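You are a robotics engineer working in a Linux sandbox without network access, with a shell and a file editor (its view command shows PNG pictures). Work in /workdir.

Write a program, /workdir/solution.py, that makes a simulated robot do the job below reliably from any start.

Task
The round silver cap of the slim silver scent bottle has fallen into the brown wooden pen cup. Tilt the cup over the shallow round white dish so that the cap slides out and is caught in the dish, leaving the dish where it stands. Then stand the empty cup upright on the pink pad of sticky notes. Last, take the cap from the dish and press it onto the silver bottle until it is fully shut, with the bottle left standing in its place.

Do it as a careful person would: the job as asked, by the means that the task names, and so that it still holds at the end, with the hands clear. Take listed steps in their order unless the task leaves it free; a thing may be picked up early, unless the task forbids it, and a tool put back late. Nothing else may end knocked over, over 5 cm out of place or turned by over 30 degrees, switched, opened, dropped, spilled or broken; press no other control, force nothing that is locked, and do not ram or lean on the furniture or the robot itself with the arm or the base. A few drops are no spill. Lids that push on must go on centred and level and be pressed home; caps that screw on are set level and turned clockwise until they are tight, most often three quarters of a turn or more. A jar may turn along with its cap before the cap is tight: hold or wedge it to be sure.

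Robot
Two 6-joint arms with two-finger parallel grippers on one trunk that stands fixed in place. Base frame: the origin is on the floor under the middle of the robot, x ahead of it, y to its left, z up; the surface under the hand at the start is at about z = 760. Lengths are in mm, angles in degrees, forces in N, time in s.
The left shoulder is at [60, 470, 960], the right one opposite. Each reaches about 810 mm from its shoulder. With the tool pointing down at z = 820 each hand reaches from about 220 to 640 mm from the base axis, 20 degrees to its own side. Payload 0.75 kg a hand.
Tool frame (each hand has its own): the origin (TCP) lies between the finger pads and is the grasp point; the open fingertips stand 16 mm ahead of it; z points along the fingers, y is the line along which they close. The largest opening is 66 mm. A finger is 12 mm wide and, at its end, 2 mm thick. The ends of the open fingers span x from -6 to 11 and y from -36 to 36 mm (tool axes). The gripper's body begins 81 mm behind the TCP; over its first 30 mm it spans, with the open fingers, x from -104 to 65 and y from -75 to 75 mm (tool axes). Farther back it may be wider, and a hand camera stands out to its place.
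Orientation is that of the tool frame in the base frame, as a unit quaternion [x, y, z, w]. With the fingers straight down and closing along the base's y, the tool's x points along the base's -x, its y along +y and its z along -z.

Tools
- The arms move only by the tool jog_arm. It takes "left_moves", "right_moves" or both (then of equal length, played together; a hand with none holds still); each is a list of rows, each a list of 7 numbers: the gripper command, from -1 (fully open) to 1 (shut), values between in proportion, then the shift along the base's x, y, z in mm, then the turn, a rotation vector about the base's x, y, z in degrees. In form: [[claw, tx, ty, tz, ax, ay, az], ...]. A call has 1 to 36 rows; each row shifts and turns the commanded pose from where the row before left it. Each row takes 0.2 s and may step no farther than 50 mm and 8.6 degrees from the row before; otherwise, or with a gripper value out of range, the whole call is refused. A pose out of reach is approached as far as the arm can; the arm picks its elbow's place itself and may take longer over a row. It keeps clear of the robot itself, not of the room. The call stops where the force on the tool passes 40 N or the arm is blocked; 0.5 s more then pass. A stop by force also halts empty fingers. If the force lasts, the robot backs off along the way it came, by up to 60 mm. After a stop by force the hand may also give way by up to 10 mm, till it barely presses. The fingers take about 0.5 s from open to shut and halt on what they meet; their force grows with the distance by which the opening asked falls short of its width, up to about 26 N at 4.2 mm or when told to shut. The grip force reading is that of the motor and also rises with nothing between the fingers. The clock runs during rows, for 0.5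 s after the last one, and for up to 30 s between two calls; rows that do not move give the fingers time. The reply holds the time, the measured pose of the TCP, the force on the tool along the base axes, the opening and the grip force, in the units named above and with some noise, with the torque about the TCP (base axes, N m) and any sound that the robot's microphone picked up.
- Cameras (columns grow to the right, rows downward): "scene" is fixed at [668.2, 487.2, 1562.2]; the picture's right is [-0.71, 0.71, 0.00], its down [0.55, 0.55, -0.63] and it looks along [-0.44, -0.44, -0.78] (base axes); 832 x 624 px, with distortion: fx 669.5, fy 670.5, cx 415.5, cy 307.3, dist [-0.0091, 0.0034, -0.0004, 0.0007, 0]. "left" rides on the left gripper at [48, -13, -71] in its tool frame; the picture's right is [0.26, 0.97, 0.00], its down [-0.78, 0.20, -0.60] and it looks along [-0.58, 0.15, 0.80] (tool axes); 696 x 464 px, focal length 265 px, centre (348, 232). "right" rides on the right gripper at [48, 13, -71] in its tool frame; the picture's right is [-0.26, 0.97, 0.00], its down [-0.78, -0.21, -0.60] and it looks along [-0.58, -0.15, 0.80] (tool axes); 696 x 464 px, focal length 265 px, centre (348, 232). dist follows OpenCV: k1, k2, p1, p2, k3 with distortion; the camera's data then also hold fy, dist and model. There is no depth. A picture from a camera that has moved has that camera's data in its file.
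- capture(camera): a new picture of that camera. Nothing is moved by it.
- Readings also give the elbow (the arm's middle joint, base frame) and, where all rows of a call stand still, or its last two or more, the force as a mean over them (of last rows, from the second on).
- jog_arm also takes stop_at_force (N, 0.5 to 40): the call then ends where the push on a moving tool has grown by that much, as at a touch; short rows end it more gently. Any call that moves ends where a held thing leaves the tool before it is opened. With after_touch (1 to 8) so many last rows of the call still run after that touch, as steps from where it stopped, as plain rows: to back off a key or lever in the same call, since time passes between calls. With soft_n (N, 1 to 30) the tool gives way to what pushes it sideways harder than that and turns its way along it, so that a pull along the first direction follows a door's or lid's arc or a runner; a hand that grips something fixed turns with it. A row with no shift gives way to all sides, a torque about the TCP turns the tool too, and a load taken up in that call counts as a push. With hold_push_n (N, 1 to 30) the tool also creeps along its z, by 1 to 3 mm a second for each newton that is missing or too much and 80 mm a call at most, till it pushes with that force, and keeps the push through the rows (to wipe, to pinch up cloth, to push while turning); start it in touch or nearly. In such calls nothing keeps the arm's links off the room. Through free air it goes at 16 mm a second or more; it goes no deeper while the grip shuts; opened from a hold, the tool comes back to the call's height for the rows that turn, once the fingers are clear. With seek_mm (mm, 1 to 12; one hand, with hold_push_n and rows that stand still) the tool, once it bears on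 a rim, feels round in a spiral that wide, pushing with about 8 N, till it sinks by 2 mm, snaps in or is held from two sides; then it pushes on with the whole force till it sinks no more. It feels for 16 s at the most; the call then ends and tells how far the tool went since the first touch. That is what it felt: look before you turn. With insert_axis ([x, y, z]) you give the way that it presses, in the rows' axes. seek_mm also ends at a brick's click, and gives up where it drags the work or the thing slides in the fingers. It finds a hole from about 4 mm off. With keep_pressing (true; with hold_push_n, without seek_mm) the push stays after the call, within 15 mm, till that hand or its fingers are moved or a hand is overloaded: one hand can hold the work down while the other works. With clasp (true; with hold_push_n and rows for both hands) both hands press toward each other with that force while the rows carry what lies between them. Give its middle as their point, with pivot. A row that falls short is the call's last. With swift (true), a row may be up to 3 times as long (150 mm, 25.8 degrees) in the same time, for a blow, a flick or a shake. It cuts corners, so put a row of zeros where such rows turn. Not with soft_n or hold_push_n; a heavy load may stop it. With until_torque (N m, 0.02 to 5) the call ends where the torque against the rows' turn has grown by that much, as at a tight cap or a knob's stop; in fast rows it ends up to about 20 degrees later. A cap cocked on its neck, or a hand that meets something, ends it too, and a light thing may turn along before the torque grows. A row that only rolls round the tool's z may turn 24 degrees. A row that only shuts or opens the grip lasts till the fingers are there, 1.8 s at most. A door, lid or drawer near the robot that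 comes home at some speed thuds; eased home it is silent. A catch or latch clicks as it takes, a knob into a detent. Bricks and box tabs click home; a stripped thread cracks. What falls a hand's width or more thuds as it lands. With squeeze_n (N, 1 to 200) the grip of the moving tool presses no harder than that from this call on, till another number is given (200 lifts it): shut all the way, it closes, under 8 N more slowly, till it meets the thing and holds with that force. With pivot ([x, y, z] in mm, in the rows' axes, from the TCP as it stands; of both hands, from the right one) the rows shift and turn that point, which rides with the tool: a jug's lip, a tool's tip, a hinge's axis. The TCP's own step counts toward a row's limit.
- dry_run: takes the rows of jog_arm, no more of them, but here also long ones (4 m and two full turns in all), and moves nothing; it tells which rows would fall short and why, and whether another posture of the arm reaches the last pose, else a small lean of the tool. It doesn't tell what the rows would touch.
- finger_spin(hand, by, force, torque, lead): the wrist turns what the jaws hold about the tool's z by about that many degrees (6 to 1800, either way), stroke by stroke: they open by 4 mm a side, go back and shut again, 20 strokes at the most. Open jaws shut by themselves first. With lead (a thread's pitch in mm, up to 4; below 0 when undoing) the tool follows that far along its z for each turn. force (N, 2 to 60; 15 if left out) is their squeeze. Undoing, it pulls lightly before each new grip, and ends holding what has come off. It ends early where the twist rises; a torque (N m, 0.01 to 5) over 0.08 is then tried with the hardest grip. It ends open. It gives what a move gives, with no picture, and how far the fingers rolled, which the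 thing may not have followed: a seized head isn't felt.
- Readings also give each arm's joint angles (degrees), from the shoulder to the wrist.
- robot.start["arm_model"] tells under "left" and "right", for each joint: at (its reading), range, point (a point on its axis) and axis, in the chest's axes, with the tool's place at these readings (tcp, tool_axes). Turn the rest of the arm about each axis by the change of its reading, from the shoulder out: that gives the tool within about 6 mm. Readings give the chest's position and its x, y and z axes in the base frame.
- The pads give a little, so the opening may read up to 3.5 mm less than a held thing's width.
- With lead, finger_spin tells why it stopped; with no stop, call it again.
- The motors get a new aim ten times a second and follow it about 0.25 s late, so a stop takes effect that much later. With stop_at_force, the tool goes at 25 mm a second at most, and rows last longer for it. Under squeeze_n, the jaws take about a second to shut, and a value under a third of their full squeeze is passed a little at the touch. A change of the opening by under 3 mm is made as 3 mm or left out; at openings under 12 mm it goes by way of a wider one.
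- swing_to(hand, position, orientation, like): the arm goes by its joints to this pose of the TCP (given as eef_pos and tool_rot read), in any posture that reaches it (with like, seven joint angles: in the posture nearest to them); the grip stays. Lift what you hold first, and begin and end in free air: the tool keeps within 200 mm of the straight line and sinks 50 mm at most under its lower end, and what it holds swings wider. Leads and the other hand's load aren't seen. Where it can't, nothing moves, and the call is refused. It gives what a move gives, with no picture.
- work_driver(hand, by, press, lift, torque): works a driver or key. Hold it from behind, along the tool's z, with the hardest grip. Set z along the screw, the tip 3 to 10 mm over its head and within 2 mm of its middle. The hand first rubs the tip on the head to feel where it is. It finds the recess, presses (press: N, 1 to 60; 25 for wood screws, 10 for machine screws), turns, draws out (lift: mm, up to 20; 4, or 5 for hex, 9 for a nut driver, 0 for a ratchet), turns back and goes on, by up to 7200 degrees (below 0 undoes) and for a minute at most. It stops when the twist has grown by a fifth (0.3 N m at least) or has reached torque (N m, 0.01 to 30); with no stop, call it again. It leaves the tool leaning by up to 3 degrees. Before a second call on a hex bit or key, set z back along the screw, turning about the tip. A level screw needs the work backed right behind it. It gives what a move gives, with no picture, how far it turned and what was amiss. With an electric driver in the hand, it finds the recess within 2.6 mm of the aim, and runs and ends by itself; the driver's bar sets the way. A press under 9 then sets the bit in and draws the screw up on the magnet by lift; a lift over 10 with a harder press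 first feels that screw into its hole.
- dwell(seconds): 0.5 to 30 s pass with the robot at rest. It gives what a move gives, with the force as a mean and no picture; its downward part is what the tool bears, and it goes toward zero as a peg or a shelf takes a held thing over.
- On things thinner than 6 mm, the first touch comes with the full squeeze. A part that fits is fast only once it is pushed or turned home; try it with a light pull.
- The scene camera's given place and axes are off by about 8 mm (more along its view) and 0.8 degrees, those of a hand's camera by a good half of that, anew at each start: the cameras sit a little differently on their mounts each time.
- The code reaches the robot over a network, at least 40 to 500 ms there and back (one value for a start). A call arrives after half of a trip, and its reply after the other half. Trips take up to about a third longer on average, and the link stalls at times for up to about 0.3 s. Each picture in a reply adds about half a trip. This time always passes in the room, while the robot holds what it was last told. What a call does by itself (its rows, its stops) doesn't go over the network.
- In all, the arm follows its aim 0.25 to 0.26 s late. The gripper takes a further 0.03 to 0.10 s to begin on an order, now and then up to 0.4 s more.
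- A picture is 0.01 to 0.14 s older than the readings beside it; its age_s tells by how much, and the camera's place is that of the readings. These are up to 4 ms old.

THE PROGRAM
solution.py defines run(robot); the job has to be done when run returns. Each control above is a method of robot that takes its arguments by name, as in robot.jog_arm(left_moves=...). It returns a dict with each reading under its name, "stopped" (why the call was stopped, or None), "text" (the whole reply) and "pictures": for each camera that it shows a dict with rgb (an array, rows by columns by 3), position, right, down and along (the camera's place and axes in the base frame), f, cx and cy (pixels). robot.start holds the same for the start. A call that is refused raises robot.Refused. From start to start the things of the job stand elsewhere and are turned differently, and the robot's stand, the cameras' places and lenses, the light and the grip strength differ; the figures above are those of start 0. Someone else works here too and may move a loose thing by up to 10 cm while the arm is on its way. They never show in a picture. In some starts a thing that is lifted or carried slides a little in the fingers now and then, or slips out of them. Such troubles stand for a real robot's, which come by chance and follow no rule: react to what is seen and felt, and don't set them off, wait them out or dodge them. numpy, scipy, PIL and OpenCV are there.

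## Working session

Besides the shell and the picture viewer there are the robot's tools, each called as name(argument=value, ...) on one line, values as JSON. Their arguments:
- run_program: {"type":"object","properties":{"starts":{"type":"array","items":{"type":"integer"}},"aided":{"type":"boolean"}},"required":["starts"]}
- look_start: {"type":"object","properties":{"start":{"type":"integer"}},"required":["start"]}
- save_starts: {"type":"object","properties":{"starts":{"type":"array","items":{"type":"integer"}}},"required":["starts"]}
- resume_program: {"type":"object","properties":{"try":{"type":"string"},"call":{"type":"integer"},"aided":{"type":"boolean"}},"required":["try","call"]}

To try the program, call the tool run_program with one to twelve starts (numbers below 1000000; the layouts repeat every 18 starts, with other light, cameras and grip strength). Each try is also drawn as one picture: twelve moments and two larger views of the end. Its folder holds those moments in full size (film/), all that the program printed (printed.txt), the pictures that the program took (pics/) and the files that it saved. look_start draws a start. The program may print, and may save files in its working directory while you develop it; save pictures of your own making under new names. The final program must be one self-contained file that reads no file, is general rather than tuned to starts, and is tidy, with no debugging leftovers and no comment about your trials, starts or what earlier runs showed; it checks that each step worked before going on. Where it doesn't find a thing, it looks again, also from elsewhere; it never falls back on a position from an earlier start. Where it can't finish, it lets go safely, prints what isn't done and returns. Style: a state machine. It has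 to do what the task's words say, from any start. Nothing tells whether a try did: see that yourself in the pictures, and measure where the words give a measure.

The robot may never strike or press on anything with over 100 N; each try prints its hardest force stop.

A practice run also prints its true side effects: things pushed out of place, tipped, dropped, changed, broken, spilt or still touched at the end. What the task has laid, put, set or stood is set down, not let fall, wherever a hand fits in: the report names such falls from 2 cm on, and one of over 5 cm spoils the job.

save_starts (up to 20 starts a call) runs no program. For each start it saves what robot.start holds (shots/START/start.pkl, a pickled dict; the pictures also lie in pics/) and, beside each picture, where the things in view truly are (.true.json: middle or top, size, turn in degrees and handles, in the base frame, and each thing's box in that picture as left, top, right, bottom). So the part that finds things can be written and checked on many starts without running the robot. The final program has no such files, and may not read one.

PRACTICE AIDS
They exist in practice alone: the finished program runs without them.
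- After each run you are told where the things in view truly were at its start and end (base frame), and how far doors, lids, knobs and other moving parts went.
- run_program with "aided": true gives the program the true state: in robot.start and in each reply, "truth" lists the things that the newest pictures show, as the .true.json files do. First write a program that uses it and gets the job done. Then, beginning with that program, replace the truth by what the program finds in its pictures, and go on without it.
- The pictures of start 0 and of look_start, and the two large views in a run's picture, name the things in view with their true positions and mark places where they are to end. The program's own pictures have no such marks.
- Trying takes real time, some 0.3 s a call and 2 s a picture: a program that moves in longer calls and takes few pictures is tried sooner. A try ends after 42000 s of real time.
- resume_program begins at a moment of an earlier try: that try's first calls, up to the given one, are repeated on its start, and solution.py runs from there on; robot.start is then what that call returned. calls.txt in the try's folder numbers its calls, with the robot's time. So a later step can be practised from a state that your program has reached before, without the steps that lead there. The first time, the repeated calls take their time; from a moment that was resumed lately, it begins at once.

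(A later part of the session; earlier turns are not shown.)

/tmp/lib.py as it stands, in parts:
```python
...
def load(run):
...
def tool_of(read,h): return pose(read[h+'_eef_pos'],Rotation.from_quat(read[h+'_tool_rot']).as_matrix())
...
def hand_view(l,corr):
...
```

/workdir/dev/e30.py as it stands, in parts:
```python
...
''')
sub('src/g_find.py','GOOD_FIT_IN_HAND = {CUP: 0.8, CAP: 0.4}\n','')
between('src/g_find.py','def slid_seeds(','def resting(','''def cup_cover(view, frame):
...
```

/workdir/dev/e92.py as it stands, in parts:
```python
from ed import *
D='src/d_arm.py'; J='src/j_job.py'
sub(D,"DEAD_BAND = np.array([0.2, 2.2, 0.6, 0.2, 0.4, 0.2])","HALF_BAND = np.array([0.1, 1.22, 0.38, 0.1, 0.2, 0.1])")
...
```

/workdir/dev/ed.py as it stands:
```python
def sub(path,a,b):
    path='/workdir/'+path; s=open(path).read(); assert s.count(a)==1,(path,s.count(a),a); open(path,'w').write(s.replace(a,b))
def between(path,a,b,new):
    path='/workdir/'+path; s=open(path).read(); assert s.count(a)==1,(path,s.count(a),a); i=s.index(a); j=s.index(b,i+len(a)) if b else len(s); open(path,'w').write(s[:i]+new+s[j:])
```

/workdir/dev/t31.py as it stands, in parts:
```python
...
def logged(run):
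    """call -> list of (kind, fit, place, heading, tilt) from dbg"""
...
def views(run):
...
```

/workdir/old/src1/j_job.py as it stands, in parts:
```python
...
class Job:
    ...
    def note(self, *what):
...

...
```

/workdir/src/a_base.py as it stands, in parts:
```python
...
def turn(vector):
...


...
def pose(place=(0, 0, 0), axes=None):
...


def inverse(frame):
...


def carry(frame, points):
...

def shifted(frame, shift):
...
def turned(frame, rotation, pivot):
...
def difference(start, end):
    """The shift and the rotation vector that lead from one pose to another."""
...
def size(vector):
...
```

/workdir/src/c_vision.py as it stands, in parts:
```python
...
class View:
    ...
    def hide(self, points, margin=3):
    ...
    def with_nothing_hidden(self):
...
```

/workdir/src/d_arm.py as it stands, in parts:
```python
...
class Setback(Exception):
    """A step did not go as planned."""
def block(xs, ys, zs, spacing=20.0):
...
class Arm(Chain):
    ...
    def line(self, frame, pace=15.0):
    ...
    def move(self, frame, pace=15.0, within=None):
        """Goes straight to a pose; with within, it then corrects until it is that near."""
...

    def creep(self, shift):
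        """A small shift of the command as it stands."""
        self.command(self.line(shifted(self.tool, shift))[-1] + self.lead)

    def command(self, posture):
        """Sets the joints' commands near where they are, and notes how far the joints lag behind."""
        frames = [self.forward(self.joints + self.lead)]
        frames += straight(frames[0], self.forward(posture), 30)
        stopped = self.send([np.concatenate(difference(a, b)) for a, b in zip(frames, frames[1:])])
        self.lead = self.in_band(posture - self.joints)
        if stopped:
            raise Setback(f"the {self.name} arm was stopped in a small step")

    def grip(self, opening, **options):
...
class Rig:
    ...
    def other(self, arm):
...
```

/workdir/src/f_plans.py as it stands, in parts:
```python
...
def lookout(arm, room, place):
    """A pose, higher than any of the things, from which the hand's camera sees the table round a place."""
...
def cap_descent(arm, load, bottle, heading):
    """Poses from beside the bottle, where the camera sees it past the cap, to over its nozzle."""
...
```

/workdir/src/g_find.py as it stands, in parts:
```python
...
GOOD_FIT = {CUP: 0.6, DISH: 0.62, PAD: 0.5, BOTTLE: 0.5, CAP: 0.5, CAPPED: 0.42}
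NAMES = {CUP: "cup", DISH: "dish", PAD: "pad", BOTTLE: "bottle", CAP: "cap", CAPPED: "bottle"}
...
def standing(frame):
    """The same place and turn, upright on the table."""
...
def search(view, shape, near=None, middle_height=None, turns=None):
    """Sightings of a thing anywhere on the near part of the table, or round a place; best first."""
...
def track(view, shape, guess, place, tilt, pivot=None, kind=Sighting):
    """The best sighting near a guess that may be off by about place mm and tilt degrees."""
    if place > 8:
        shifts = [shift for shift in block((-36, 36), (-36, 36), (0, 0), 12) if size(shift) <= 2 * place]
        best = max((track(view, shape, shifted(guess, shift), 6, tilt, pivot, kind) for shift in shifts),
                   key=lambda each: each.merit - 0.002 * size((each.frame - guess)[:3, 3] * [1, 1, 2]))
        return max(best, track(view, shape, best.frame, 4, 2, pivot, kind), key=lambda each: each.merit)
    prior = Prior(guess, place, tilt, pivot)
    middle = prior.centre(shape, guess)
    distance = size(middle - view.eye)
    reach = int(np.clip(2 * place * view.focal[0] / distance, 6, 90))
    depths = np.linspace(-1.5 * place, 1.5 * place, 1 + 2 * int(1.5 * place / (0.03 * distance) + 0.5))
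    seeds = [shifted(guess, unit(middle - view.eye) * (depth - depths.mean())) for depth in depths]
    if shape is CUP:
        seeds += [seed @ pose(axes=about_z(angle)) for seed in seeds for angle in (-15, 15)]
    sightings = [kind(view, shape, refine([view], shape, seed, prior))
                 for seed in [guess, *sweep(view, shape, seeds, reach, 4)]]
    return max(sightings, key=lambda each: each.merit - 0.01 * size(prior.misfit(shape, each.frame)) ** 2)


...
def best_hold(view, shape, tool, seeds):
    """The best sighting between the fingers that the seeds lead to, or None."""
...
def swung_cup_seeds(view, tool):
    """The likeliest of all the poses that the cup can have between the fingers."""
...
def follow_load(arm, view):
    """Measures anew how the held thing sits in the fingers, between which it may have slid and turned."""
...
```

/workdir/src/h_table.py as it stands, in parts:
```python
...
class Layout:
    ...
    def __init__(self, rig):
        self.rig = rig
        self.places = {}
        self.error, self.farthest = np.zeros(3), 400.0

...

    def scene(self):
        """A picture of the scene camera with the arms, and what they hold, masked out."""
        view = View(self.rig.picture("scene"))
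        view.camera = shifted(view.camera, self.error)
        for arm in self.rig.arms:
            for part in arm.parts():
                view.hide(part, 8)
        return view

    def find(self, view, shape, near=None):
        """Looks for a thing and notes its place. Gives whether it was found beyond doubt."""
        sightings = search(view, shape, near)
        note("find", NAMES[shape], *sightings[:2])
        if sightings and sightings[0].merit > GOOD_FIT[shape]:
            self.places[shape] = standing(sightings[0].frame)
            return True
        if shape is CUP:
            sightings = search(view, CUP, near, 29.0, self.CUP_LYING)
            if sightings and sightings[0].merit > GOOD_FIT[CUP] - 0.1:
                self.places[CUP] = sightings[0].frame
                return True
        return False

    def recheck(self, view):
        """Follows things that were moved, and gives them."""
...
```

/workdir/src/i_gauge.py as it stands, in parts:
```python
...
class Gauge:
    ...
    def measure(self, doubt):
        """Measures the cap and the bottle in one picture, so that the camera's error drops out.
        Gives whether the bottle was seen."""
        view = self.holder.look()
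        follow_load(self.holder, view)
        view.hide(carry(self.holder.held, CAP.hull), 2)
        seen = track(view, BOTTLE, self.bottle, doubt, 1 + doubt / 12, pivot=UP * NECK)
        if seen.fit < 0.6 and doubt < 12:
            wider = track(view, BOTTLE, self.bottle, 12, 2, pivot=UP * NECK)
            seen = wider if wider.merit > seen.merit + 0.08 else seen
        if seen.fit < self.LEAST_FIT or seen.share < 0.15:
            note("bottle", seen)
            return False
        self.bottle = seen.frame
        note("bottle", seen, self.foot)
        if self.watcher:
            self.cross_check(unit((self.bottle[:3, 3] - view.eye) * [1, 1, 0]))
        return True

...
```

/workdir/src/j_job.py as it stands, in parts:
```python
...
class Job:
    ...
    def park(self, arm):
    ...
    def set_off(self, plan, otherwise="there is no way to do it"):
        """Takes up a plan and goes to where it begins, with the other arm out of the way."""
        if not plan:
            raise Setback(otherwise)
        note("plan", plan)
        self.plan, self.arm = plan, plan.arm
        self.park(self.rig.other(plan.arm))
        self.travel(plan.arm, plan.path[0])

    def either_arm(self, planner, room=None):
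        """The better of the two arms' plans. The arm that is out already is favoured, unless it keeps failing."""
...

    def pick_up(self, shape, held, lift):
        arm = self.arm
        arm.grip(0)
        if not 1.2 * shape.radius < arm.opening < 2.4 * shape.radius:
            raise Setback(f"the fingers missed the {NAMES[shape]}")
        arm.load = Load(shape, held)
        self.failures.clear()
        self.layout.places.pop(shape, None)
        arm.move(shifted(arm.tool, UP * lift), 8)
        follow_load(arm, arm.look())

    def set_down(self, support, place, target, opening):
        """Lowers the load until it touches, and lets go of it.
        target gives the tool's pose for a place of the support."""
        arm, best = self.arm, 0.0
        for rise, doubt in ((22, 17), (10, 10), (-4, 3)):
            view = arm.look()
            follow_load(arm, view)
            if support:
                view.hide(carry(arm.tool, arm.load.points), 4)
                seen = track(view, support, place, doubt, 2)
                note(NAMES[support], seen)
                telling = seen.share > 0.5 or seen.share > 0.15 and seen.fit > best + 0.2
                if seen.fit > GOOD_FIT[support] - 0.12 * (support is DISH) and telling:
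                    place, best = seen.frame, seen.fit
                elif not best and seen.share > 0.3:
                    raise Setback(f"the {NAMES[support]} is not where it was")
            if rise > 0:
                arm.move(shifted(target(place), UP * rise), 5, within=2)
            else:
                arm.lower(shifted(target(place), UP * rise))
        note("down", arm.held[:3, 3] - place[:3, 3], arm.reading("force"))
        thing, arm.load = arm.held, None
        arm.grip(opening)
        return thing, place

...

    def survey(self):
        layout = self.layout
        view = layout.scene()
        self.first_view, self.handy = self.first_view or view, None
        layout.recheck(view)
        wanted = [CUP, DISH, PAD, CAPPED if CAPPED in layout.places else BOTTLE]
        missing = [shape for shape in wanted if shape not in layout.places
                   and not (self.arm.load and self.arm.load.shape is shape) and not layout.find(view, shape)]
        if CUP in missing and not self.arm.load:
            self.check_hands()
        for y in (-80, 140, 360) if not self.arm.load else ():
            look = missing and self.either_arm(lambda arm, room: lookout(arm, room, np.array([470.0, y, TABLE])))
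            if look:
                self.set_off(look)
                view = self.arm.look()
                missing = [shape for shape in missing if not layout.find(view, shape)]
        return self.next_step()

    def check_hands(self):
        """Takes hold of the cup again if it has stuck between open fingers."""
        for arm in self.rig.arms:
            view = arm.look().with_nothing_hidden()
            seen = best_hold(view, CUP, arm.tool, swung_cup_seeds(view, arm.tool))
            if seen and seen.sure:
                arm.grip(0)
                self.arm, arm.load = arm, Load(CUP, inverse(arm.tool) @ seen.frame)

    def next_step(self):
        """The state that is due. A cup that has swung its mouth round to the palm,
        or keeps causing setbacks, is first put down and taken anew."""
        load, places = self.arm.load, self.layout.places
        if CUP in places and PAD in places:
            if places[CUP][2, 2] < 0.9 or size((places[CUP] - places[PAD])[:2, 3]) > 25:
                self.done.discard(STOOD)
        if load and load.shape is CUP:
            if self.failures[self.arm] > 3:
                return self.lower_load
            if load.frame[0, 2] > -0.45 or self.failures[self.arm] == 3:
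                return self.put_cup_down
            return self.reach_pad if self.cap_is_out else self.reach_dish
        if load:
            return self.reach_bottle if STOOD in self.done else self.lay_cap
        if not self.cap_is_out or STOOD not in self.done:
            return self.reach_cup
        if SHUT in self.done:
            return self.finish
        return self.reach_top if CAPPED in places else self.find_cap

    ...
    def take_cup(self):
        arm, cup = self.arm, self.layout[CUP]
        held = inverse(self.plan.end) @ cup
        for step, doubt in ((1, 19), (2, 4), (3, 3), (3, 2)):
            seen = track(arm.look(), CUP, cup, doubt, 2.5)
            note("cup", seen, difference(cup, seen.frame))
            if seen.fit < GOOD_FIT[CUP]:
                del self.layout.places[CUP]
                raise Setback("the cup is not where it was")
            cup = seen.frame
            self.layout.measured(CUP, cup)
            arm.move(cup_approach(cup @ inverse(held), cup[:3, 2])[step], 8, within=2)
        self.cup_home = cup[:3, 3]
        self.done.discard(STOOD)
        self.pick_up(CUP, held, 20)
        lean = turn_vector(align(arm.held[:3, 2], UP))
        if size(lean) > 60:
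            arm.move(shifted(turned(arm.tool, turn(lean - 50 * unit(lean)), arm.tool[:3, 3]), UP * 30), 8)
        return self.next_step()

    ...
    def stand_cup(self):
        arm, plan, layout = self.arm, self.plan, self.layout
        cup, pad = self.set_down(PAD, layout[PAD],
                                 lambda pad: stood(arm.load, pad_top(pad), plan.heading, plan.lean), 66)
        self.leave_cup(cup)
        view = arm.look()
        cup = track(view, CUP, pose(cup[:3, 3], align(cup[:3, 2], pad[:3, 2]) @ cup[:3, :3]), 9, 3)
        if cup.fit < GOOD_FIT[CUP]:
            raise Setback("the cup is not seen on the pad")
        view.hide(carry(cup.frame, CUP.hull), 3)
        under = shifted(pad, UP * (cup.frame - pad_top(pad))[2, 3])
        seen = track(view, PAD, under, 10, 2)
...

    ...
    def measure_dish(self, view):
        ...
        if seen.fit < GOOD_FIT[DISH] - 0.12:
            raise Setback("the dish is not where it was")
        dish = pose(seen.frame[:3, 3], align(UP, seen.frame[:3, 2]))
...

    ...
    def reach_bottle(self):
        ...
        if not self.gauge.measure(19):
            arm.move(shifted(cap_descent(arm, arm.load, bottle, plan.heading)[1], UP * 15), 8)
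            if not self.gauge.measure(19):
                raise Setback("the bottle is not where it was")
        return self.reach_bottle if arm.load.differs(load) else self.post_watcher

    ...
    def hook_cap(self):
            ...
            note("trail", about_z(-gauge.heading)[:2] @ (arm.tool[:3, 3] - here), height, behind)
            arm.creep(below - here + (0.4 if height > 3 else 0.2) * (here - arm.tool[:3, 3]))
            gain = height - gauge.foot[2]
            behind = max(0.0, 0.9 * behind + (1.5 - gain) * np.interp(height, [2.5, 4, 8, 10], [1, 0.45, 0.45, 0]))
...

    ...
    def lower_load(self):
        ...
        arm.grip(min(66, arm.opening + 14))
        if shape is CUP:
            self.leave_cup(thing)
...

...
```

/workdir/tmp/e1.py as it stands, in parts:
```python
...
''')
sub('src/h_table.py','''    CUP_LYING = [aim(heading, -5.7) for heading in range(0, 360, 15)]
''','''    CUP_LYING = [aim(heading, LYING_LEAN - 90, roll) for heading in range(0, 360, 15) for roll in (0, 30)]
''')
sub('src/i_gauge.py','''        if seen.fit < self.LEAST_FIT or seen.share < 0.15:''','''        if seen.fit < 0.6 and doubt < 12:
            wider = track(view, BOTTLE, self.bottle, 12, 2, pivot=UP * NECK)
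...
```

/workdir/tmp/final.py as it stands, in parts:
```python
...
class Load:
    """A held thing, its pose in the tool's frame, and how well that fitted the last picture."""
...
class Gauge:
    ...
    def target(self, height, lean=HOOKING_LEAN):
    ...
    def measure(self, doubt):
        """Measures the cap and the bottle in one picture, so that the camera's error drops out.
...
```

View /workdir/tmp/m.png

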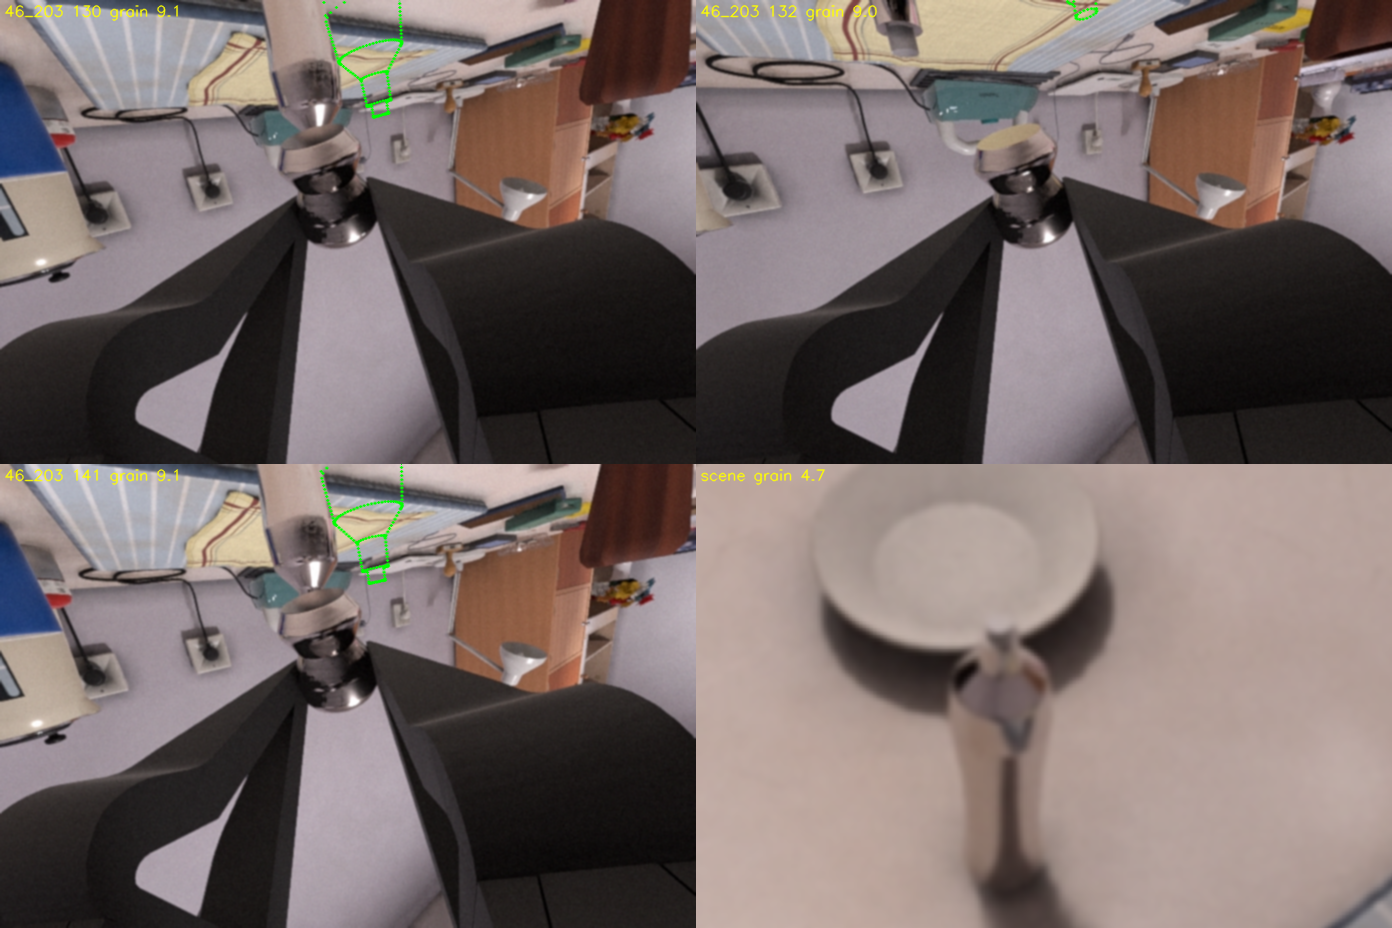

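```bash
cd /workdir/dev; grep -B1 " hooked " ../runs/046_start200/dbg.txt | cut -c1-240; python3 t82.py 46_200:left | sed -E 's/ +/ /g; s/\[ /[/g' | awk '$1>=102 && $1<=128' | cut -c1-140; grep -A12 -m1 -- "-- stand_cup" ../runs/046_start208/dbg.txt | cut -c1-200; grep " pad <" ../runs/046_start207/dbg.txt | cut -c1-150
```

```text
    -0.8,-0.5,12.7(0) -0.2,-0.5,12.0(0) 0.5,-0.5,10.3(0) 0.4,-0.3,9.8(0) 0.3,-0.1,8.6(0) 0.3,1.2,6.2(0) 0.4,2.0,5.6(0) -0.7,2.0,2.1(0) -0.3,1.3,1.0(0) -0.3,0.8,0.7(2) -0.6,0.8,0.7(3) -0.8,0.7,0.7(4)
126 hooked [-0.   0.9  0.8] [0. 0. 0.] | [  3.  -2. 119.] t15 b0
--
    0.2,1.6,10.4(0) 0.7,1.4,8.5(0) 0.2,1.0,7.3(0) -0.2,0.7,5.9(0) -0.0,0.6,4.7(0) -0.4,1.4,2.7(0) -0.5,0.7,1.4(0) 0.1,0.4,-1.0(0) 0.2,-0.2,-1.8(1) 0.4,-0.4,-2.5(1) -0.2,-0.2,-3.1(2) -0.5,-0.5,-3.0(4)
157 hooked [-1.2  0.2 -3. ] [ 0.9 -1.   0. ] | [  2.  -3. 116.] t13 b1
--
    -0.8,-0.3,13.3(0) 0.1,0.3,11.9(0) 0.8,0.3,10.3(0) 0.3,0.8,8.7(0) 0.3,0.8,8.7(0) 0.2,0.4,6.3(0) -0.4,-0.1,5.1(0) -0.9,-0.2,3.0(0) -0.6,-0.7,1.1(0) -0.6,-0.7,1.0(1) -1.0,-0.6,1.0(3) -1.0,-0.6,1.0(4)
189 hooked [-2.5  0.6  0.6] [-0.9  1.   0. ] | [  1.  -3. 120.] t15 b0
--
    -0.1,-0.0,9.0(0) 0.3,-0.4,8.3(0) 0.3,-0.6,7.8(0) 0.0,-0.0,5.4(0) -0.3,0.8,3.5(0) -0.2,0.3,2.6(0) 0.0,0.2,1.8(1) -0.4,0.9,-0.6(0) -0.3,0.2,-1.3(1) -0.9,0.5,-2.9(1) -0.3,0.5,-4.7(0) -0.2,0.4,-4.7(2)
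224 hooked [-2.9  2.  -6.8] [0. 0. 0.] | [  2.  -3. 112.] t14 b1
102 hook_cap jog [63.7 47. 68.3 61.8 -18.3 -57.1] [-0. -0.3 -1. -0.2 0.4 -0.1] [-10.9, 18.1, 5.9] 
103 hook_cap jog [63.8 47.2 69.8 57.3 -19.1 -52.7] [-0. -0.5 0.2 -0.7 -0.1 0.6] [2.7, -3.2, 5.1] 
104 hook_cap jog [63.8 47.2 69.8 57.1 -19.2 -52.6] [-0.1 -0.6 0. -0.5 -0. 0.4] [3.0, -2.0, 3.6] 
105 hook_cap jog [63.8 47.2 69.9 56.6 -19.1 -52.2] [-0. -0.6 0.2 -0.7 -0.2 0.8] [2.2, -4.3, 4.2] 
106 hook_cap jog [63.8 47.2 70. 56.5 -19.2 -51.9] [-0. -0.6 0.5 -1.3 -0.3 1.2] [2.7, -3.7, 6.1] 
107 hook_cap jog [63.8 47.2 70.5 55.2 -19.4 -50.6] [-0. -0.6 0.2 -0.7 -0.3 0.6] [2.7, -4.2, 4.1] 
108 hook_cap jog [63.8 47.2 71. 54.4 -19.7 -49.7] [-0.1 -0.5 -0.1 -0.4 -0.1 0.4] [4.5, -3.6, 3.5] 
111 hook_cap jog [63.8 47.1 71.3 53.6 -19.6 -48.9] [0. -0.3 -0.2 -0.2 -0.4 0.2] [3.3, -5.1, 4.1] 
112 hook_cap jog [63.8 47.3 71.3 53.1 -19.8 -48.5] [0. -0.4 -0. -0.3 -0.4 0.3] [0.2, -0.1, 5.6] 
113 hook_cap jog [63.8 47.5 71.2 53.5 -20. -48.7] [-0.1 -0.6 0.3 -1.3 -0.4 1.2] [0.2, 0.7, 5.1] 
114 hook_cap jog [63.8 47.5 71.3 52.8 -20. -48. ] [-0. -0.5 0.4 -1.3 -0.5 1.3] [2.7, -4.1, 4.6] 
115 hook_cap jog [63.8 47.5 71.6 51.9 -20.4 -47.1] [-0. -0.6 0.5 -1. -0.4 1. ] [2.8, -3.9, 4.3] 
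116 hook_cap jog [63.9 47.5 72. 51. -20.7 -46.1] [-0. -0.6 0.3 -0.7 -0.3 0.6] [1.8, -3.3, 4.8] 
119 hook_cap jog [63.8 47.5 72.1 51.3 -20.7 -46.4] [0.1 -0.5 0.5 -1.3 -0.5 1.4] [3.6, -3.4, 5.2] 
120 hook_cap jog [64. 47.5 72.9 50.3 -21.4 -45.2] [0.1 -0.4 -0.1 -0.7 -0.1 0.6] [3.6, -4.5, 4.9] 
121 hook_cap jog [64. 47.7 72.9 50. -21.5 -44.7] [0.1 -0.4 0. -0.6 -0.2 0.5] [2.7, -2.0, 5.4] 
122 hook_cap jog [64.1 47.7 72.9 49.9 -21.5 -44.8] [0.1 -0.4 0.2 -0.9 -0.4 0.9] [2.2, -1.4, 4.9] 
123 hook_cap jog [64.2 47.8 73. 49.1 -22.1 -43.9] [0.1 -0.4 0.2 -0.5 0.1 0.5] [3.2, -4.7, 5.2] 
124 hook_cap jog [64.1 47.7 73.1 48.7 -22.1 -43.5] [0.1 -0.2 0.2 -0.5 -0.1 0.5] [3.9, -5.3, 6.6] 
125 hook_cap jog [64.1 47.7 73.2 48.4 -22.1 -43.1] [0.2 -0.1 0.3 -0.5 -0.3 0.5] [3.4, -4.4, 5.9] 
127 lift_cap_off jog [64.1 47.5 71. 55.5 -19.4 -50.8] [-0.1 -3.2 -0.7 -0.3 -0.3 0.3] [-1.9, 0.1, -8.2] 
128 lift_cap_off jog [64.1 46.9 70.4 56.5 -19.9 -51.5] [-0.1 -3.3 -0.5 -1.2 -0.5 0.9] [1.6, -5.5, -7.7] 
-- stand_cup 46 99.4
47 load <1.13/0.73 [463.7 500.7 805. ] h79 t0> [0. 0. 0.] [0. 0. 0.] 56.80 | cup [475.0, 509.0, 848.0] t4
47 pad <1.04/0.51 [439.3 383.6 771.9] h-67 t2> | pad [445.0, 408.0, 765.0] t0 cup [475.0, 509.0, 848.0] t4
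50 load <1.10/0.73 [437.5 383.7 802.2] h-59 t3> [ 0.4 -0.1 -0.1] [ 0.1 -0.  -0. ] 56.80 | cup [449.0, 389.0, 846.0] t6
50 pad <1.13/0.12 [428.3 397.9 772.1] h-92 t2> | pad [445.0, 408.0, 765.0] t0 cup [449.0, 389.0, 846.0] t6
53 load <1.05/0.73 [440.  383.6 793.8] h-85 t2> [-0.4  0.3 -0.2] [-0.2 -0.1 -0. ] 56.80 | cup [449.0, 389.0, 836.0] t6
53 pad <0.34/0.27 [441.3 384.8 769.7] h-100 t2> | pad [445.0, 408.0, 765.0] t0 cup [449.0, 389.0, 836.0] t6
   [call 54 jog_arm stopped in row 6 (left hand): the force on the tool changed by as much as was asked; the commanded pose now lies on the row's line, as far along as the tool got [] ]
54 down [ 0.1 -2.  10.2] [-2.1, 0.9, -3.1] | cup [448.0, 387.0, 825.0] t5 pad [445.0, 408.0, 765.0] t0 cap [529.0, 261.0, 781.0] t91
57 stood <1.20/1.00 [437.6 379.4 784.4] h113 t3> <1.29/0.81 [438.4 395.2 771.9] h113 t3> [ -6.9 -14.9   1.6] 5.38 | cup [446.0, 391.0, 822.0] t0 pad [445.0, 408.0, 765.0] t0
-- reach_cup 57 120.7
57 plan left [ -7.  22. 140. -58. -44.  18.] spare 8 pitch 35  | 
60 moved [] | cup [446.0, 391.0, 822.0] t0 dish [530.0, 246.0, 772.0] t0 pad [445.0, 408.0, 765.0] t0 bottle [510.0, 53.0, 819.0] t0 cap [529.0, 261.0, 781.0] t91
5 find pad <0.99/1.00 [434.4 325.8 757. ] h-84 t0> <0.55/1.00 [442.3 337.  757.9] h74 t0> | 
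52 pad <1.19/0.44 [424.  323.4 768.3] h103 t3> | pad [424.0, 334.0, 765.0] t0 cup [482.0, 396.0, 845.0] t5
55 pad <1.25/0.24 [426.1 331.1 770.2] h132 t4> | pad [424.0, 334.0, 765.0] t0 cup [425.0, 324.0, 840.0] t4
59 pad <0.38/0.27 [425.5 325.7 765.8] h111 t3> | pad [424.0, 334.0, 765.0] t0 cup [427.0, 325.0, 830.0] t3
```

```bash
cd /workdir/dev; cat > e93.py <<'E'
from ed import *
D='src/d_arm.py'; J='src/j_job.py'; G='src/g_find.py'; H='src/h_table.py'
between(D,"    def creep(self, shift):","    def command(self",'''    def creep(self, shift, spin=(0, 0, 0)):
        """A small step of the command as it stands."""
        tool = self.tool
        self.command(self.line(shifted(turned(tool, turn(spin), tool[:3, 3]), shift))[-1] + self.lead)

''')
sub(J,"""            arm.creep(below - here + (0.4 if height > 3 else 0.2) * (here - arm.tool[:3, 3]))
""","""            arm.creep(below - here + (0.4 if height > 3 else 0.2) * (here - arm.tool[:3, 3]),
                      0.3 * (height > 8) * difference(arm.tool, gauge.target(height))[1])
""")
sub(G,"""        shifts = [shift for shift in block((-36, 36), (-36, 36), (0, 0), 12) if size(shift) <= 2 * place]
""","""        shifts = [shift for shift in block((-72, 72), (-72, 72), (0, 0), 12) if size(shift) <= 2 * place]
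""")
sub(H,"""        self.places = {}
""","""        self.places, self.doubted = {}, set()
""")
sub(H,"""    def scene(self):
""",'''    def miss(self, shape):
        """Notes that a thing was not seen in its place, and gives the setback to raise."""
        self.doubted.add(shape)
        return Setback(f"the {NAMES[shape]} is not where it was")

    def scene(self):
''')
between(H,"    def find(self, view, shape, near=None):","        if shape is CUP:",'''    def find(self, view, shape, near=None):
        """Looks for a thing and notes its place. Gives whether it was found.
        A poorer fit will do if it is about where the thing was before."""
        sightings = search(view, shape, near)
        note("find", NAMES[shape], *sightings[:2])
        again = sightings and near is not None and size(sightings[0].frame[:2, 3] - near[:2]) < 50
        if sightings and sightings[0].merit > GOOD_FIT[shape] - 0.12 * again:
            self.places[shape] = standing(sightings[0].frame)
            return True
''')
between(J,"    def survey(self):","    def check_hands(self):",'''    def survey(self):
        """Looks for the things that are unknown or in doubt: in the scene, and then with a free hand."""
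        layout = self.layout
        view = layout.scene()
        self.first_view, self.handy = self.first_view or view, None
        layout.recheck(view)
        wanted = [CUP, DISH, PAD, CAPPED if CAPPED in layout.places else BOTTLE]
        missing = [shape for shape in wanted if (shape not in layout.places or shape in layout.doubted)
                   and not (self.arm.load and self.arm.load.shape is shape) and not layout.find(view, shape)]
        layout.doubted.clear()
        if CUP in missing and not self.arm.load and self.cup_stuck_in_hand():
            missing.remove(CUP)
        places = [layout[shape][:3, 3] for shape in missing if shape in layout.places]
        for place in [*places, *block((470, 470), (-80, 360), (TABLE, TABLE), 220)]:
            look = missing and self.either_arm(lambda arm, room: not arm.load and lookout(arm, room, place))
            if look:
                self.set_off(look)
                view = look.arm.look()
                missing = [shape for shape in missing if not layout.find(view, shape)]
        return self.next_step()

''')
between(J,"    def check_hands(self):","    def next_step(self):",'''    def cup_stuck_in_hand(self):
        """Takes hold of the cup again if it has stuck between open fingers, and gives whether it has."""
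        for arm in self.rig.arms:
            view = arm.look().with_nothing_hidden()
            seen = best_hold(view, CUP, arm.tool, swung_cup_seeds(view, arm.tool))
            if seen and seen.sure:
                self.arm = arm
                self.take_hold(CUP, inverse(arm.tool) @ seen.frame)
                return True
        return False

''')
between(J,"    def pick_up(self, shape, held, lift):","    def set_down(",'''    def take_hold(self, shape, held):
        arm = self.arm
        arm.grip(0)
        if not 1.2 * shape.radius < arm.opening < 2.4 * shape.radius:
            raise Setback(f"the fingers missed the {NAMES[shape]}")
        arm.load = Load(shape, held)
        self.failures.clear()
        self.layout.places.pop(shape, None)

    def pick_up(self, shape, held, lift):
        arm = self.arm
        self.take_hold(shape, held)
        arm.move(shifted(arm.tool, UP * lift), 8)
        follow_load(arm, arm.look())

''')
sub(J,"""        self.plan, self.arm = plan, plan.arm
        self.park(self.rig.other(plan.arm))
""","""        self.plan, self.arm = plan, self.arm if self.arm.load else plan.arm
        self.park(self.rig.other(plan.arm))
""")
sub(J,"""raise Setback(f"the {NAMES[support]} is not where it was")""","raise self.layout.miss(support)")
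sub(J,"""                del self.layout.places[CUP]
                raise Setback("the cup is not where it was")
""","""                raise self.layout.miss(CUP)
""")
sub(J,"""raise Setback("the dish is not where it was")""","raise self.layout.miss(DISH)")
sub(J,"""raise Setback("the cup is not seen on the pad")""","raise layout.miss(CUP)")
sub(J,"""            arm.move(shifted(cap_descent(arm, arm.load, bottle, plan.heading)[1], UP * 15), 8)
            if not self.gauge.measure(19):
                raise Setback("the bottle is not where it was")
""","""            arm.move(shifted(arm.tool, UP * 15 - arm.tool[:3, 2] * 25), 8)
            if not self.gauge.measure(33):
                raise self.layout.miss(BOTTLE)
""")
sub(J,"""                raise Setback("the bottle is not where it was")
""","""                raise self.layout.miss(CAPPED)
""")
E
python3 e93.py; python3 -c "import lib"; cat > t86.py <<'E'
from t31 import *
run='46_203'; lg=logged(run)
for l,m in views(run):
    if l['call'] in (130,141):
        v=hand_view(l,m); k,fit,p,hd,t=lg[l['call']][0]; cap=pose(p,aim(hd,t-90)); v.hide(carry(cap,CAP.hull),2)
        T=tool_of(l['read'],'right'); g=carry(T,[15,42,85]); g[2]=TABLE
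        t0=time.time(); s=track(v,BOTTLE,pose(g),33,1+33/12,pivot=UP*NECK); print(g,s.fit,s.share,s.frame[:3,3],time.time()-t0)
E
python3 t86.py
```

```text
[ 501.72 -161.28  760.  ] 0.7235169012590406 0.47572815533980584 [ 528.4  -198.53  770.75] 7.242552280426025
[ 503.34 -159.84  760.  ] 0.4673473422205893 0.6127450980392157 [ 544.07 -194.82  762.02] 7.0676188468933105
```

```bash
cd /workdir/dev; cat > e94.py <<'E'
from ed import *
J='src/j_job.py'
sub(J,"""                raise self.layout.miss(BOTTLE)
""","""                raise self.layout.miss(BOTTLE)
            self.layout.places[BOTTLE] = standing(self.gauge.bottle)
            return self.reach_bottle
""")
sub('src/i_gauge.py',"if seen.fit < self.LEAST_FIT or seen.share < 0.15:","if seen.fit < self.LEAST_FIT + 0.1 * (doubt > 20) or seen.share < 0.15:")
E
python3 e94.py; python3 -c "import lib"
```

```text
(no output)
```

run_program(starts=[203,209,210,211,212,213,214,215,216,217], aided=true)

```text
start 203: the program ran to its end; ended at 762 s after 299 calls; force stops 0; side effects: chrome scent/cap tipped; picture: runs/047_start203/film.png
truly, at the start (base frame, mm): wooden pen cup middle [479.0, 24.0, 812.0], turned -53.0 degrees; trinket dish middle [406.0, -117.0, 772.0], turned -71.0 degrees; sticky notes middle [458.0, 144.0, 765.0], turned -135.0 degrees; silver scent bottle middle [514.0, -184.0, 819.0], turned -45.0 degrees; mobile phone middle [625.0, 275.0, 765.0], turned 76.0 degrees
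truly, at the end (base frame, mm): wooden pen cup middle [462.0, 142.0, 822.0], turned -39.0 degrees; trinket dish middle [405.0, -116.0, 772.0], turned -71.0 degrees; sticky notes middle [458.0, 144.0, 765.0], turned -135.0 degrees; silver scent bottle middle [514.0, -184.0, 819.0], turned -45.0 degrees; teaspoon middle [590.0, -520.0, 767.0], turned -78.0 degrees
truly, parts that move: dial turns from 0 (shut) to 355 (open) degrees: 0 at the start, 0 to 0 on the way, 0 at the end
Setback in reach_bottle: the bottle is not where it was. Setback in reach_bottle: the bottle is not where it was. Setback in reach_bottle: the bottle is not where it was. Setback in reach_bottle: the bottle is not where it was. Setback in reach_bottle: the bottle is not where it was. Setback in reach_bottle: the bottle is not where it was. Setback in reach_bottle: the bottle is not where it was. Giving up: reach_bottle has been tried too often. ++Not done:

start 209: the program ran to its end; ended at 363 s after 192 calls; force stops 0; side effects: none; picture: runs/047_start209/film.png
truly, at the start (base frame, mm): wooden pen cup middle [415.0, 67.0, 812.0], turned 141.0 degrees; trinket dish middle [431.0, -117.0, 772.0], turned -87.0 degrees; sticky notes middle [544.0, 11.0, 765.0], turned -156.0 degrees; silver scent bottle middle [429.0, -221.0, 819.0], turned -70.0 degrees; silver bottle cap middle [415.0, 67.0, 787.0], turned 141.0 degrees; mobile phone middle [625.0, 275.0, 765.0], turned 76.0 degrees
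truly, at the end (base frame, mm): wooden pen cup middle [545.0, 13.0, 822.0], turned -166.0 degrees; trinket dish middle [432.0, -116.0, 772.0], turned -87.0 degrees; sticky notes middle [544.0, 11.0, 765.0], turned -156.0 degrees; silver scent bottle middle [429.0, -221.0, 819.0], turned -71.0 degrees; silver bottle cap middle [429.0, -221.0, 886.0], turned 163.0 degrees; teaspoon middle [590.0, -520.0, 767.0], turned -78.0 degrees
truly, parts that move: dial turns from 0 (shut) to 355 (open) degrees: 0 at the start, 0 to 0 on the way, 0 at the end; kettle switch turns from 0 (shut) to 14 (open) degrees: 0 at the start, 0 to 0 on the way, 0 at the end; kettle lid turns from 0 (shut) to 82 (open) degrees: -0 at the start, -0 to -0 on the way, -0 at the end
+++

start 210: the program ran to its end; ended at 442 s after 201 calls; force stops 0; side effects: none; picture: runs/047_start210/film.png
truly, at the start (base frame, mm): wooden pen cup middle [433.0, 176.0, 812.0], turned 36.0 degrees; trinket dish middle [447.0, 10.0, 772.0], turned -36.0 degrees; sticky notes middle [460.0, 312.0, 765.0], turned -97.0 degrees; silver scent bottle middle [464.0, -138.0, 819.0], turned 40.0 degrees; silver bottle cap middle [433.0, 176.0, 787.0], turned 36.0 degrees; mobile phone middle [575.0, 425.0, 765.0], turned 76.0 degrees
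truly, at the end (base frame, mm): wooden pen cup middle [461.0, 315.0, 822.0], turned 54.0 degrees; trinket dish middle [448.0, 9.0, 772.0], turned -36.0 degrees; sticky notes middle [460.0, 312.0, 765.0], turned -97.0 degrees; silver scent bottle middle [464.0, -138.0, 819.0], turned 41.0 degrees; teaspoon middle [540.0, -370.0, 767.0], turned -78.0 degrees; silver bottle cap middle [464.0, -138.0, 886.0], turned 123.0 degrees; mobile phone middle [575.0, 425.0, 765.0], turned 76.0 degrees
truly, parts that move: dial turns from 0 (shut) to 355 (open) degrees: 0 at the start, 0 to 0 on the way, 0 at the end; kettle switch turns from 0 (shut) to 14 (open) degrees: 0 at the start, 0 to 0 on the way, 0 at the end
+++

start 211: the program ran to its end; ended at 342 s after 158 calls; force stops 0; side effects: none; picture: runs/047_start211/film.png
truly, at the start (base frame, mm): wooden pen cup middle [418.0, 260.0, 812.0], turned 153.0 degrees; trinket dish middle [347.0, 86.0, 772.0], turned 92.0 degrees; sticky notes middle [411.0, 409.0, 765.0], turned 82.0 degrees; silver scent bottle middle [457.0, -38.0, 819.0], turned -30.0 degrees; silver bottle cap middle [418.0, 260.0, 787.0], turned 153.0 degrees; mug middle [595.0, -230.0, 807.0], turned -80.0 degrees
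truly, at the end (base frame, mm): wooden pen cup middle [413.0, 410.0, 822.0], turned -173.0 degrees; trinket dish middle [347.0, 86.0, 772.0], turned 91.0 degrees; sticky notes middle [411.0, 409.0, 765.0], turned 82.0 degrees; silver scent bottle middle [459.0, -36.0, 819.0], turned -31.0 degrees; spray bottle trigger middle [664.0, -524.0, 985.0], turned to -0.0 degrees (shut 0.0, open 20.0); lid middle [670.0, -410.0, 970.0], turned -90.0 degrees; sponge middle [540.0, -560.0, 776.0]; teaspoon middle [490.0, -270.0, 767.0], turned -78.0 degrees
truly, parts that move: spray bottle trigger turns from 0 (shut) to 20 (open) degrees: -0 at the start, -0 to -0 on the way, -0 at the end; dial turns from 0 (shut) to 355 (open) degrees: 0 at the start, 0 to 0 on the way, 0 at the end; kitchen scale tare button slides from 0 (shut) to 2 (open) mm: -0 at the start, -0 to -0 on the way, -0 at the end; kettle switch turns from 0 (shut) to 14 (open) degrees: 0 at the start, 0 to 0 on the way, 0 at the end
+++

start 212: the program ran to its end; ended at 296 s after 174 calls; force stops 0; side effects: none; picture: runs/047_start212/film.png
truly, at the start (base frame, mm): wooden pen cup middle [487.0, 248.0, 812.0], turned 91.0 degrees; trinket dish middle [471.0, 95.0, 772.0], turned 117.0 degrees; sticky notes middle [380.0, 324.0, 765.0], turned 115.0 degrees; silver scent bottle middle [424.0, -116.0, 819.0], turned -115.0 degrees; teaspoon middle [540.0, -270.0, 767.0], turned -78.0 degrees; mug middle [645.0, -230.0, 807.0], turned -80.0 degrees; mobile phone middle [575.0, 525.0, 765.0], turned 76.0 degrees; mug middle [715.0, -130.0, 807.0], turned -125.0 degrees
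truly, at the end (base frame, mm): wooden pen cup middle [384.0, 318.0, 822.0], turned 49.0 degrees; trinket dish middle [471.0, 95.0, 772.0], turned 118.0 degrees; sticky notes middle [380.0, 324.0, 765.0], turned 115.0 degrees; silver scent bottle middle [424.0, -116.0, 819.0], turned -115.0 degrees; silver bottle cap middle [424.0, -116.0, 886.0], turned 128.0 degrees; mobile phone middle [575.0, 525.0, 765.0], turned 76.0 degrees; spray bottle trigger middle [714.0, -524.0, 985.0], turned to -0.0 degrees (shut 0.0, open 20.0); teaspoon middle [540.0, -270.0, 767.0], turned -78.0 degrees; lid middle [720.0, -410.0, 970.0], turned -90.0 degrees
truly, parts that move: dial turns from 0 (shut) to 355 (open) degrees: 0 at the start, 0 to 0 on the way, 0 at the end; iron heat dial turns from 0 (shut) to 270 (open) degrees: 0 at the start, 0 to 0 on the way, 0 at the end; kettle switch turns from 0 (shut) to 14 (open) degrees: 0 at the start, 0 to 0 on the way, 0 at the end; spray bottle trigger turns from 0 (shut) to 20 (open) degrees: -0 at the start, -0 to -0 on the way, -0 at the end
+++

start 213: the program ran to its end; ended at 421 s after 211 calls; force stops 0; side effects: none; picture: runs/047_start213/film.png
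truly, at the start (base frame, mm): wooden pen cup middle [443.0, 166.0, 812.0], turned 102.0 degrees; trinket dish middle [468.0, 6.0, 772.0], turned -1.0 degrees; sticky notes middle [396.0, 339.0, 765.0], turned -74.0 degrees; silver scent bottle middle [404.0, -95.0, 819.0], turned 124.0 degrees
truly, at the end (base frame, mm): wooden pen cup middle [398.0, 340.0, 822.0], turned 145.0 degrees; trinket dish middle [469.0, 5.0, 772.0], turned -1.0 degrees; sticky notes middle [396.0, 339.0, 765.0], turned -74.0 degrees; silver scent bottle middle [403.0, -95.0, 819.0], turned 124.0 degrees; teaspoon middle [540.0, -370.0, 767.0], turned -78.0 degrees; power bank middle [565.0, 525.0, 771.0], turned 108.0 degrees; mobile phone middle [575.0, 425.0, 765.0], turned 76.0 degrees; silver bottle cap middle [403.0, -95.0, 886.0], turned -88.0 degrees
truly, parts that move: dial turns from 0 (shut) to 355 (open) degrees: 0 at the start, 0 to 0 on the way, 0 at the end; kettle switch turns from 0 (shut) to 14 (open) degrees: 0 at the start, 0 to 0 on the way, 0 at the end; kettle lid turns from 0 (shut) to 82 (open) degrees: -0 at the start, -0 to -0 on the way, -0 at the end; spray bottle trigger turns from 0 (shut) to 20 (open) degrees: -0 at the start, -0 to -0 on the way, -0 at the end; desk fan speed dial turns from 0 (shut) to 120 (open) degrees: 0 at the start, 0 to 0 on the way, 0 at the end
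+++

start 214: the program ran to its end; ended at 374 s after 201 calls; force stops 0; side effects: none; picture: runs/047_start214/film.png
truly, at the start (base frame, mm): wooden pen cup middle [341.0, 176.0, 812.0], turned -26.0 degrees; trinket dish middle [355.0, 47.0, 772.0], turned -10.0 degrees; sticky notes middle [302.0, 380.0, 765.0], turned 169.0 degrees; silver scent bottle middle [420.0, -135.0, 819.0], turned 121.0 degrees; silver bottle cap middle [341.0, 176.0, 787.0], turned -26.0 degrees; mug middle [595.0, -280.0, 807.0], turned -80.0 degrees; mobile phone middle [525.0, 475.0, 765.0], turned 76.0 degrees; mug middle [665.0, -180.0, 807.0], turned -125.0 degrees; creased handkerchief middle [668.0, 147.0, 777.0], its own corners [[526.0, 285.0, 778.0], [528.0, 26.0, 780.0], [793.0, 20.0, 777.0], [791.0, 279.0, 781.0]], 100% lying open; table ironing board middle [665.0, 150.0, 768.0], turned -90.0 degrees; teaspoon middle [490.0, -320.0, 767.0], turned -78.0 degrees
truly, at the end (base frame, mm): wooden pen cup middle [304.0, 371.0, 822.0], turned 21.0 degrees; trinket dish middle [355.0, 47.0, 772.0], turned -10.0 degrees; sticky notes middle [302.0, 380.0, 765.0], turned 169.0 degrees; silver scent bottle middle [420.0, -135.0, 819.0], turned 122.0 degrees; teaspoon middle [490.0, -320.0, 767.0], turned -78.0 degrees; silver bottle cap middle [420.0, -135.0, 886.0], turned 5.0 degrees; spray bottle trigger middle [664.0, -574.0, 985.0], turned to -0.0 degrees (shut 0.0, open 20.0); sponge middle [540.0, -610.0, 776.0]
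truly, parts that move: spray bottle trigger turns from 0 (shut) to 20 (open) degrees: -0 at the start, -0 to -0 on the way, -0 at the end; dial turns from 0 (shut) to 355 (open) degrees: 0 at the start, 0 to 0 on the way, 0 at the end; kettle switch turns from 0 (shut) to 14 (open) degrees: 0 at the start, 0 to 0 on the way, 0 at the end
+++

start 215: the program ran to its end; ended at 390 s after 196 calls; force stops 0; side effects: none; picture: runs/047_start215/film.png
truly, at the start (base frame, mm): wooden pen cup middle [397.0, 133.0, 812.0], turned -86.0 degrees; trinket dish middle [472.0, -9.0, 772.0], turned -107.0 degrees; sticky notes middle [457.0, 238.0, 765.0], turned -90.0 degrees; silver scent bottle middle [420.0, -122.0, 819.0], turned 131.0 degrees; silver bottle cap middle [397.0, 133.0, 787.0], turned -86.0 degrees; mobile phone middle [575.0, 425.0, 765.0], turned 76.0 degrees; teaspoon middle [540.0, -370.0, 767.0], turned -78.0 degrees; mug middle [645.0, -330.0, 807.0], turned -80.0 degrees
truly, at the end (base frame, mm): wooden pen cup middle [463.0, 234.0, 822.0], turned -33.0 degrees; trinket dish middle [475.0, -7.0, 772.0], turned -109.0 degrees; sticky notes middle [457.0, 238.0, 765.0], turned -90.0 degrees; silver scent bottle middle [420.0, -122.0, 819.0], turned 131.0 degrees; teaspoon middle [540.0, -370.0, 767.0], turned -78.0 degrees; silver bottle cap middle [420.0, -122.0, 886.0], turned 75.0 degrees; lid middle [720.0, -510.0, 970.0], turned -90.0 degrees
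truly, parts that move: dial turns from 0 (shut) to 355 (open) degrees: 0 at the start, 0 to 0 on the way, 0 at the end; kettle switch turns from 0 (shut) to 14 (open) degrees: 0 at the start, 0 to 0 on the way, 0 at the end; kettle lid turns from 0 (shut) to 82 (open) degrees: -0 at the start, -0 to -0 on the way, -0 at the end; spray bottle trigger turns from 0 (shut) to 20 (open) degrees: -0 at the start, -0 to -0 on the way, -0 at the end; desk fan vanes turns from 0 (shut) to 180 (open) degrees: 0 at the start, 0 to 0 on the way, 0 at the end
+++

start 216: the program ran to its end; ended at 486 s after 354 calls; force stops 0; side effects: none; picture: runs/047_start216/film.png
truly, at the start (base frame, mm): wooden pen cup middle [451.0, 201.0, 812.0], turned -167.0 degrees; trinket dish middle [405.0, 81.0, 772.0], turned 174.0 degrees; sticky notes middle [421.0, 358.0, 765.0], turned 78.0 degrees; silver scent bottle middle [357.0, -24.0, 819.0], turned -131.0 degrees; mug middle [595.0, -280.0, 807.0], turned -80.0 degrees; mug middle [665.0, -180.0, 807.0], turned -125.0 degrees; creased handkerchief middle [668.0, 147.0, 777.0], its own corners [[526.0, 285.0, 778.0], [528.0, 26.0, 780.0], [793.0, 20.0, 777.0], [791.0, 279.0, 781.0]], 100% lying open; table ironing board middle [665.0, 150.0, 768.0], turned -90.0 degrees; teaspoon middle [490.0, -320.0, 767.0], turned -78.0 degrees
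truly, at the end (base frame, mm): wooden pen cup middle [422.0, 357.0, 822.0], turned 134.0 degrees; trinket dish middle [405.0, 81.0, 772.0], turned 174.0 degrees; sticky notes middle [421.0, 358.0, 765.0], turned 78.0 degrees; silver scent bottle middle [357.0, -25.0, 819.0], turned -131.0 degrees; teaspoon middle [490.0, -320.0, 767.0], turned -78.0 degrees; lid middle [670.0, -460.0, 970.0], turned -90.0 degrees; spray bottle trigger middle [664.0, -574.0, 985.0], turned to -0.0 degrees (shut 0.0, open 20.0); mobile phone middle [525.0, 475.0, 765.0], turned 76.0 degrees; sponge middle [540.0, -610.0, 776.0]; water bottle middle [670.0, -460.0, 866.0], turned -90.0 degrees
truly, parts that move: spray bottle trigger turns from 0 (shut) to 20 (open) degrees: -0 at the start, -0 to -0 on the way, -0 at the end; dial turns from 0 (shut) to 355 (open) degrees: 0 at the start, 0 to 0 on the way, 0 at the end; iron heat dial turns from 0 (shut) to 270 (open) degrees: 0 at the start, 0 to 0 on the way, 0 at the end; kitchen scale tare button slides from 0 (shut) to 2 (open) mm: -0 at the start, -0 to -0 on the way, -0 at the end; kettle lid turns from 0 (shut) to 82 (open) degrees: -0 at the start, -0 to -0 on the way, -0 at the end
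+++

start 217: the program ran to its end; ended at 375 s after 202 calls; force stops 0; side effects: none; picture: runs/047_start217/film.png
truly, at the start (base frame, mm): wooden pen cup middle [376.0, 305.0, 812.0], turned 68.0 degrees; trinket dish middle [344.0, 154.0, 772.0], turned 90.0 degrees; sticky notes middle [368.0, 562.0, 765.0], turned 72.0 degrees; silver scent bottle middle [363.0, -66.0, 819.0], turned -52.0 degrees; silver bottle cap middle [376.0, 305.0, 787.0], turned 68.0 degrees; teaspoon middle [490.0, -220.0, 767.0], turned -78.0 degrees; mug middle [595.0, -180.0, 807.0], turned -80.0 degrees; mobile phone middle [525.0, 575.0, 765.0], turned 76.0 degrees; mug middle [665.0, -80.0, 807.0], turned -125.0 degrees
truly, at the end (base frame, mm): wooden pen cup middle [368.0, 565.0, 822.0], turned -149.0 degrees; trinket dish middle [344.0, 154.0, 772.0], turned 90.0 degrees; sticky notes middle [368.0, 562.0, 765.0], turned 72.0 degrees; silver scent bottle middle [362.0, -66.0, 819.0], turned -54.0 degrees; sponge middle [540.0, -510.0, 776.0]; mobile phone middle [525.0, 575.0, 765.0], turned 76.0 degrees; lid middle [670.0, -360.0, 970.0], turned -90.0 degrees; teaspoon middle [490.0, -220.0, 767.0], turned -78.0 degrees; spray bottle middle [670.0, -510.0, 895.0], turned -80.0 degrees
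truly, parts that move: spray bottle trigger turns from 0 (shut) to 20 (open) degrees: -0 at the start, -0 to -0 on the way, -0 at the end; dial turns from 0 (shut) to 355 (open) degrees: 0 at the start, 0 to 0 on the way, 0 at the end; kettle switch turns from 0 (shut) to 14 (open) degrees: 0 at the start, 0 to 0 on the way, 0 at the end; desk fan vanes turns from 0 (shut) to 180 (open) degrees: 0 at the start, 0 to 0 on the way, 0 at the end
+++
```

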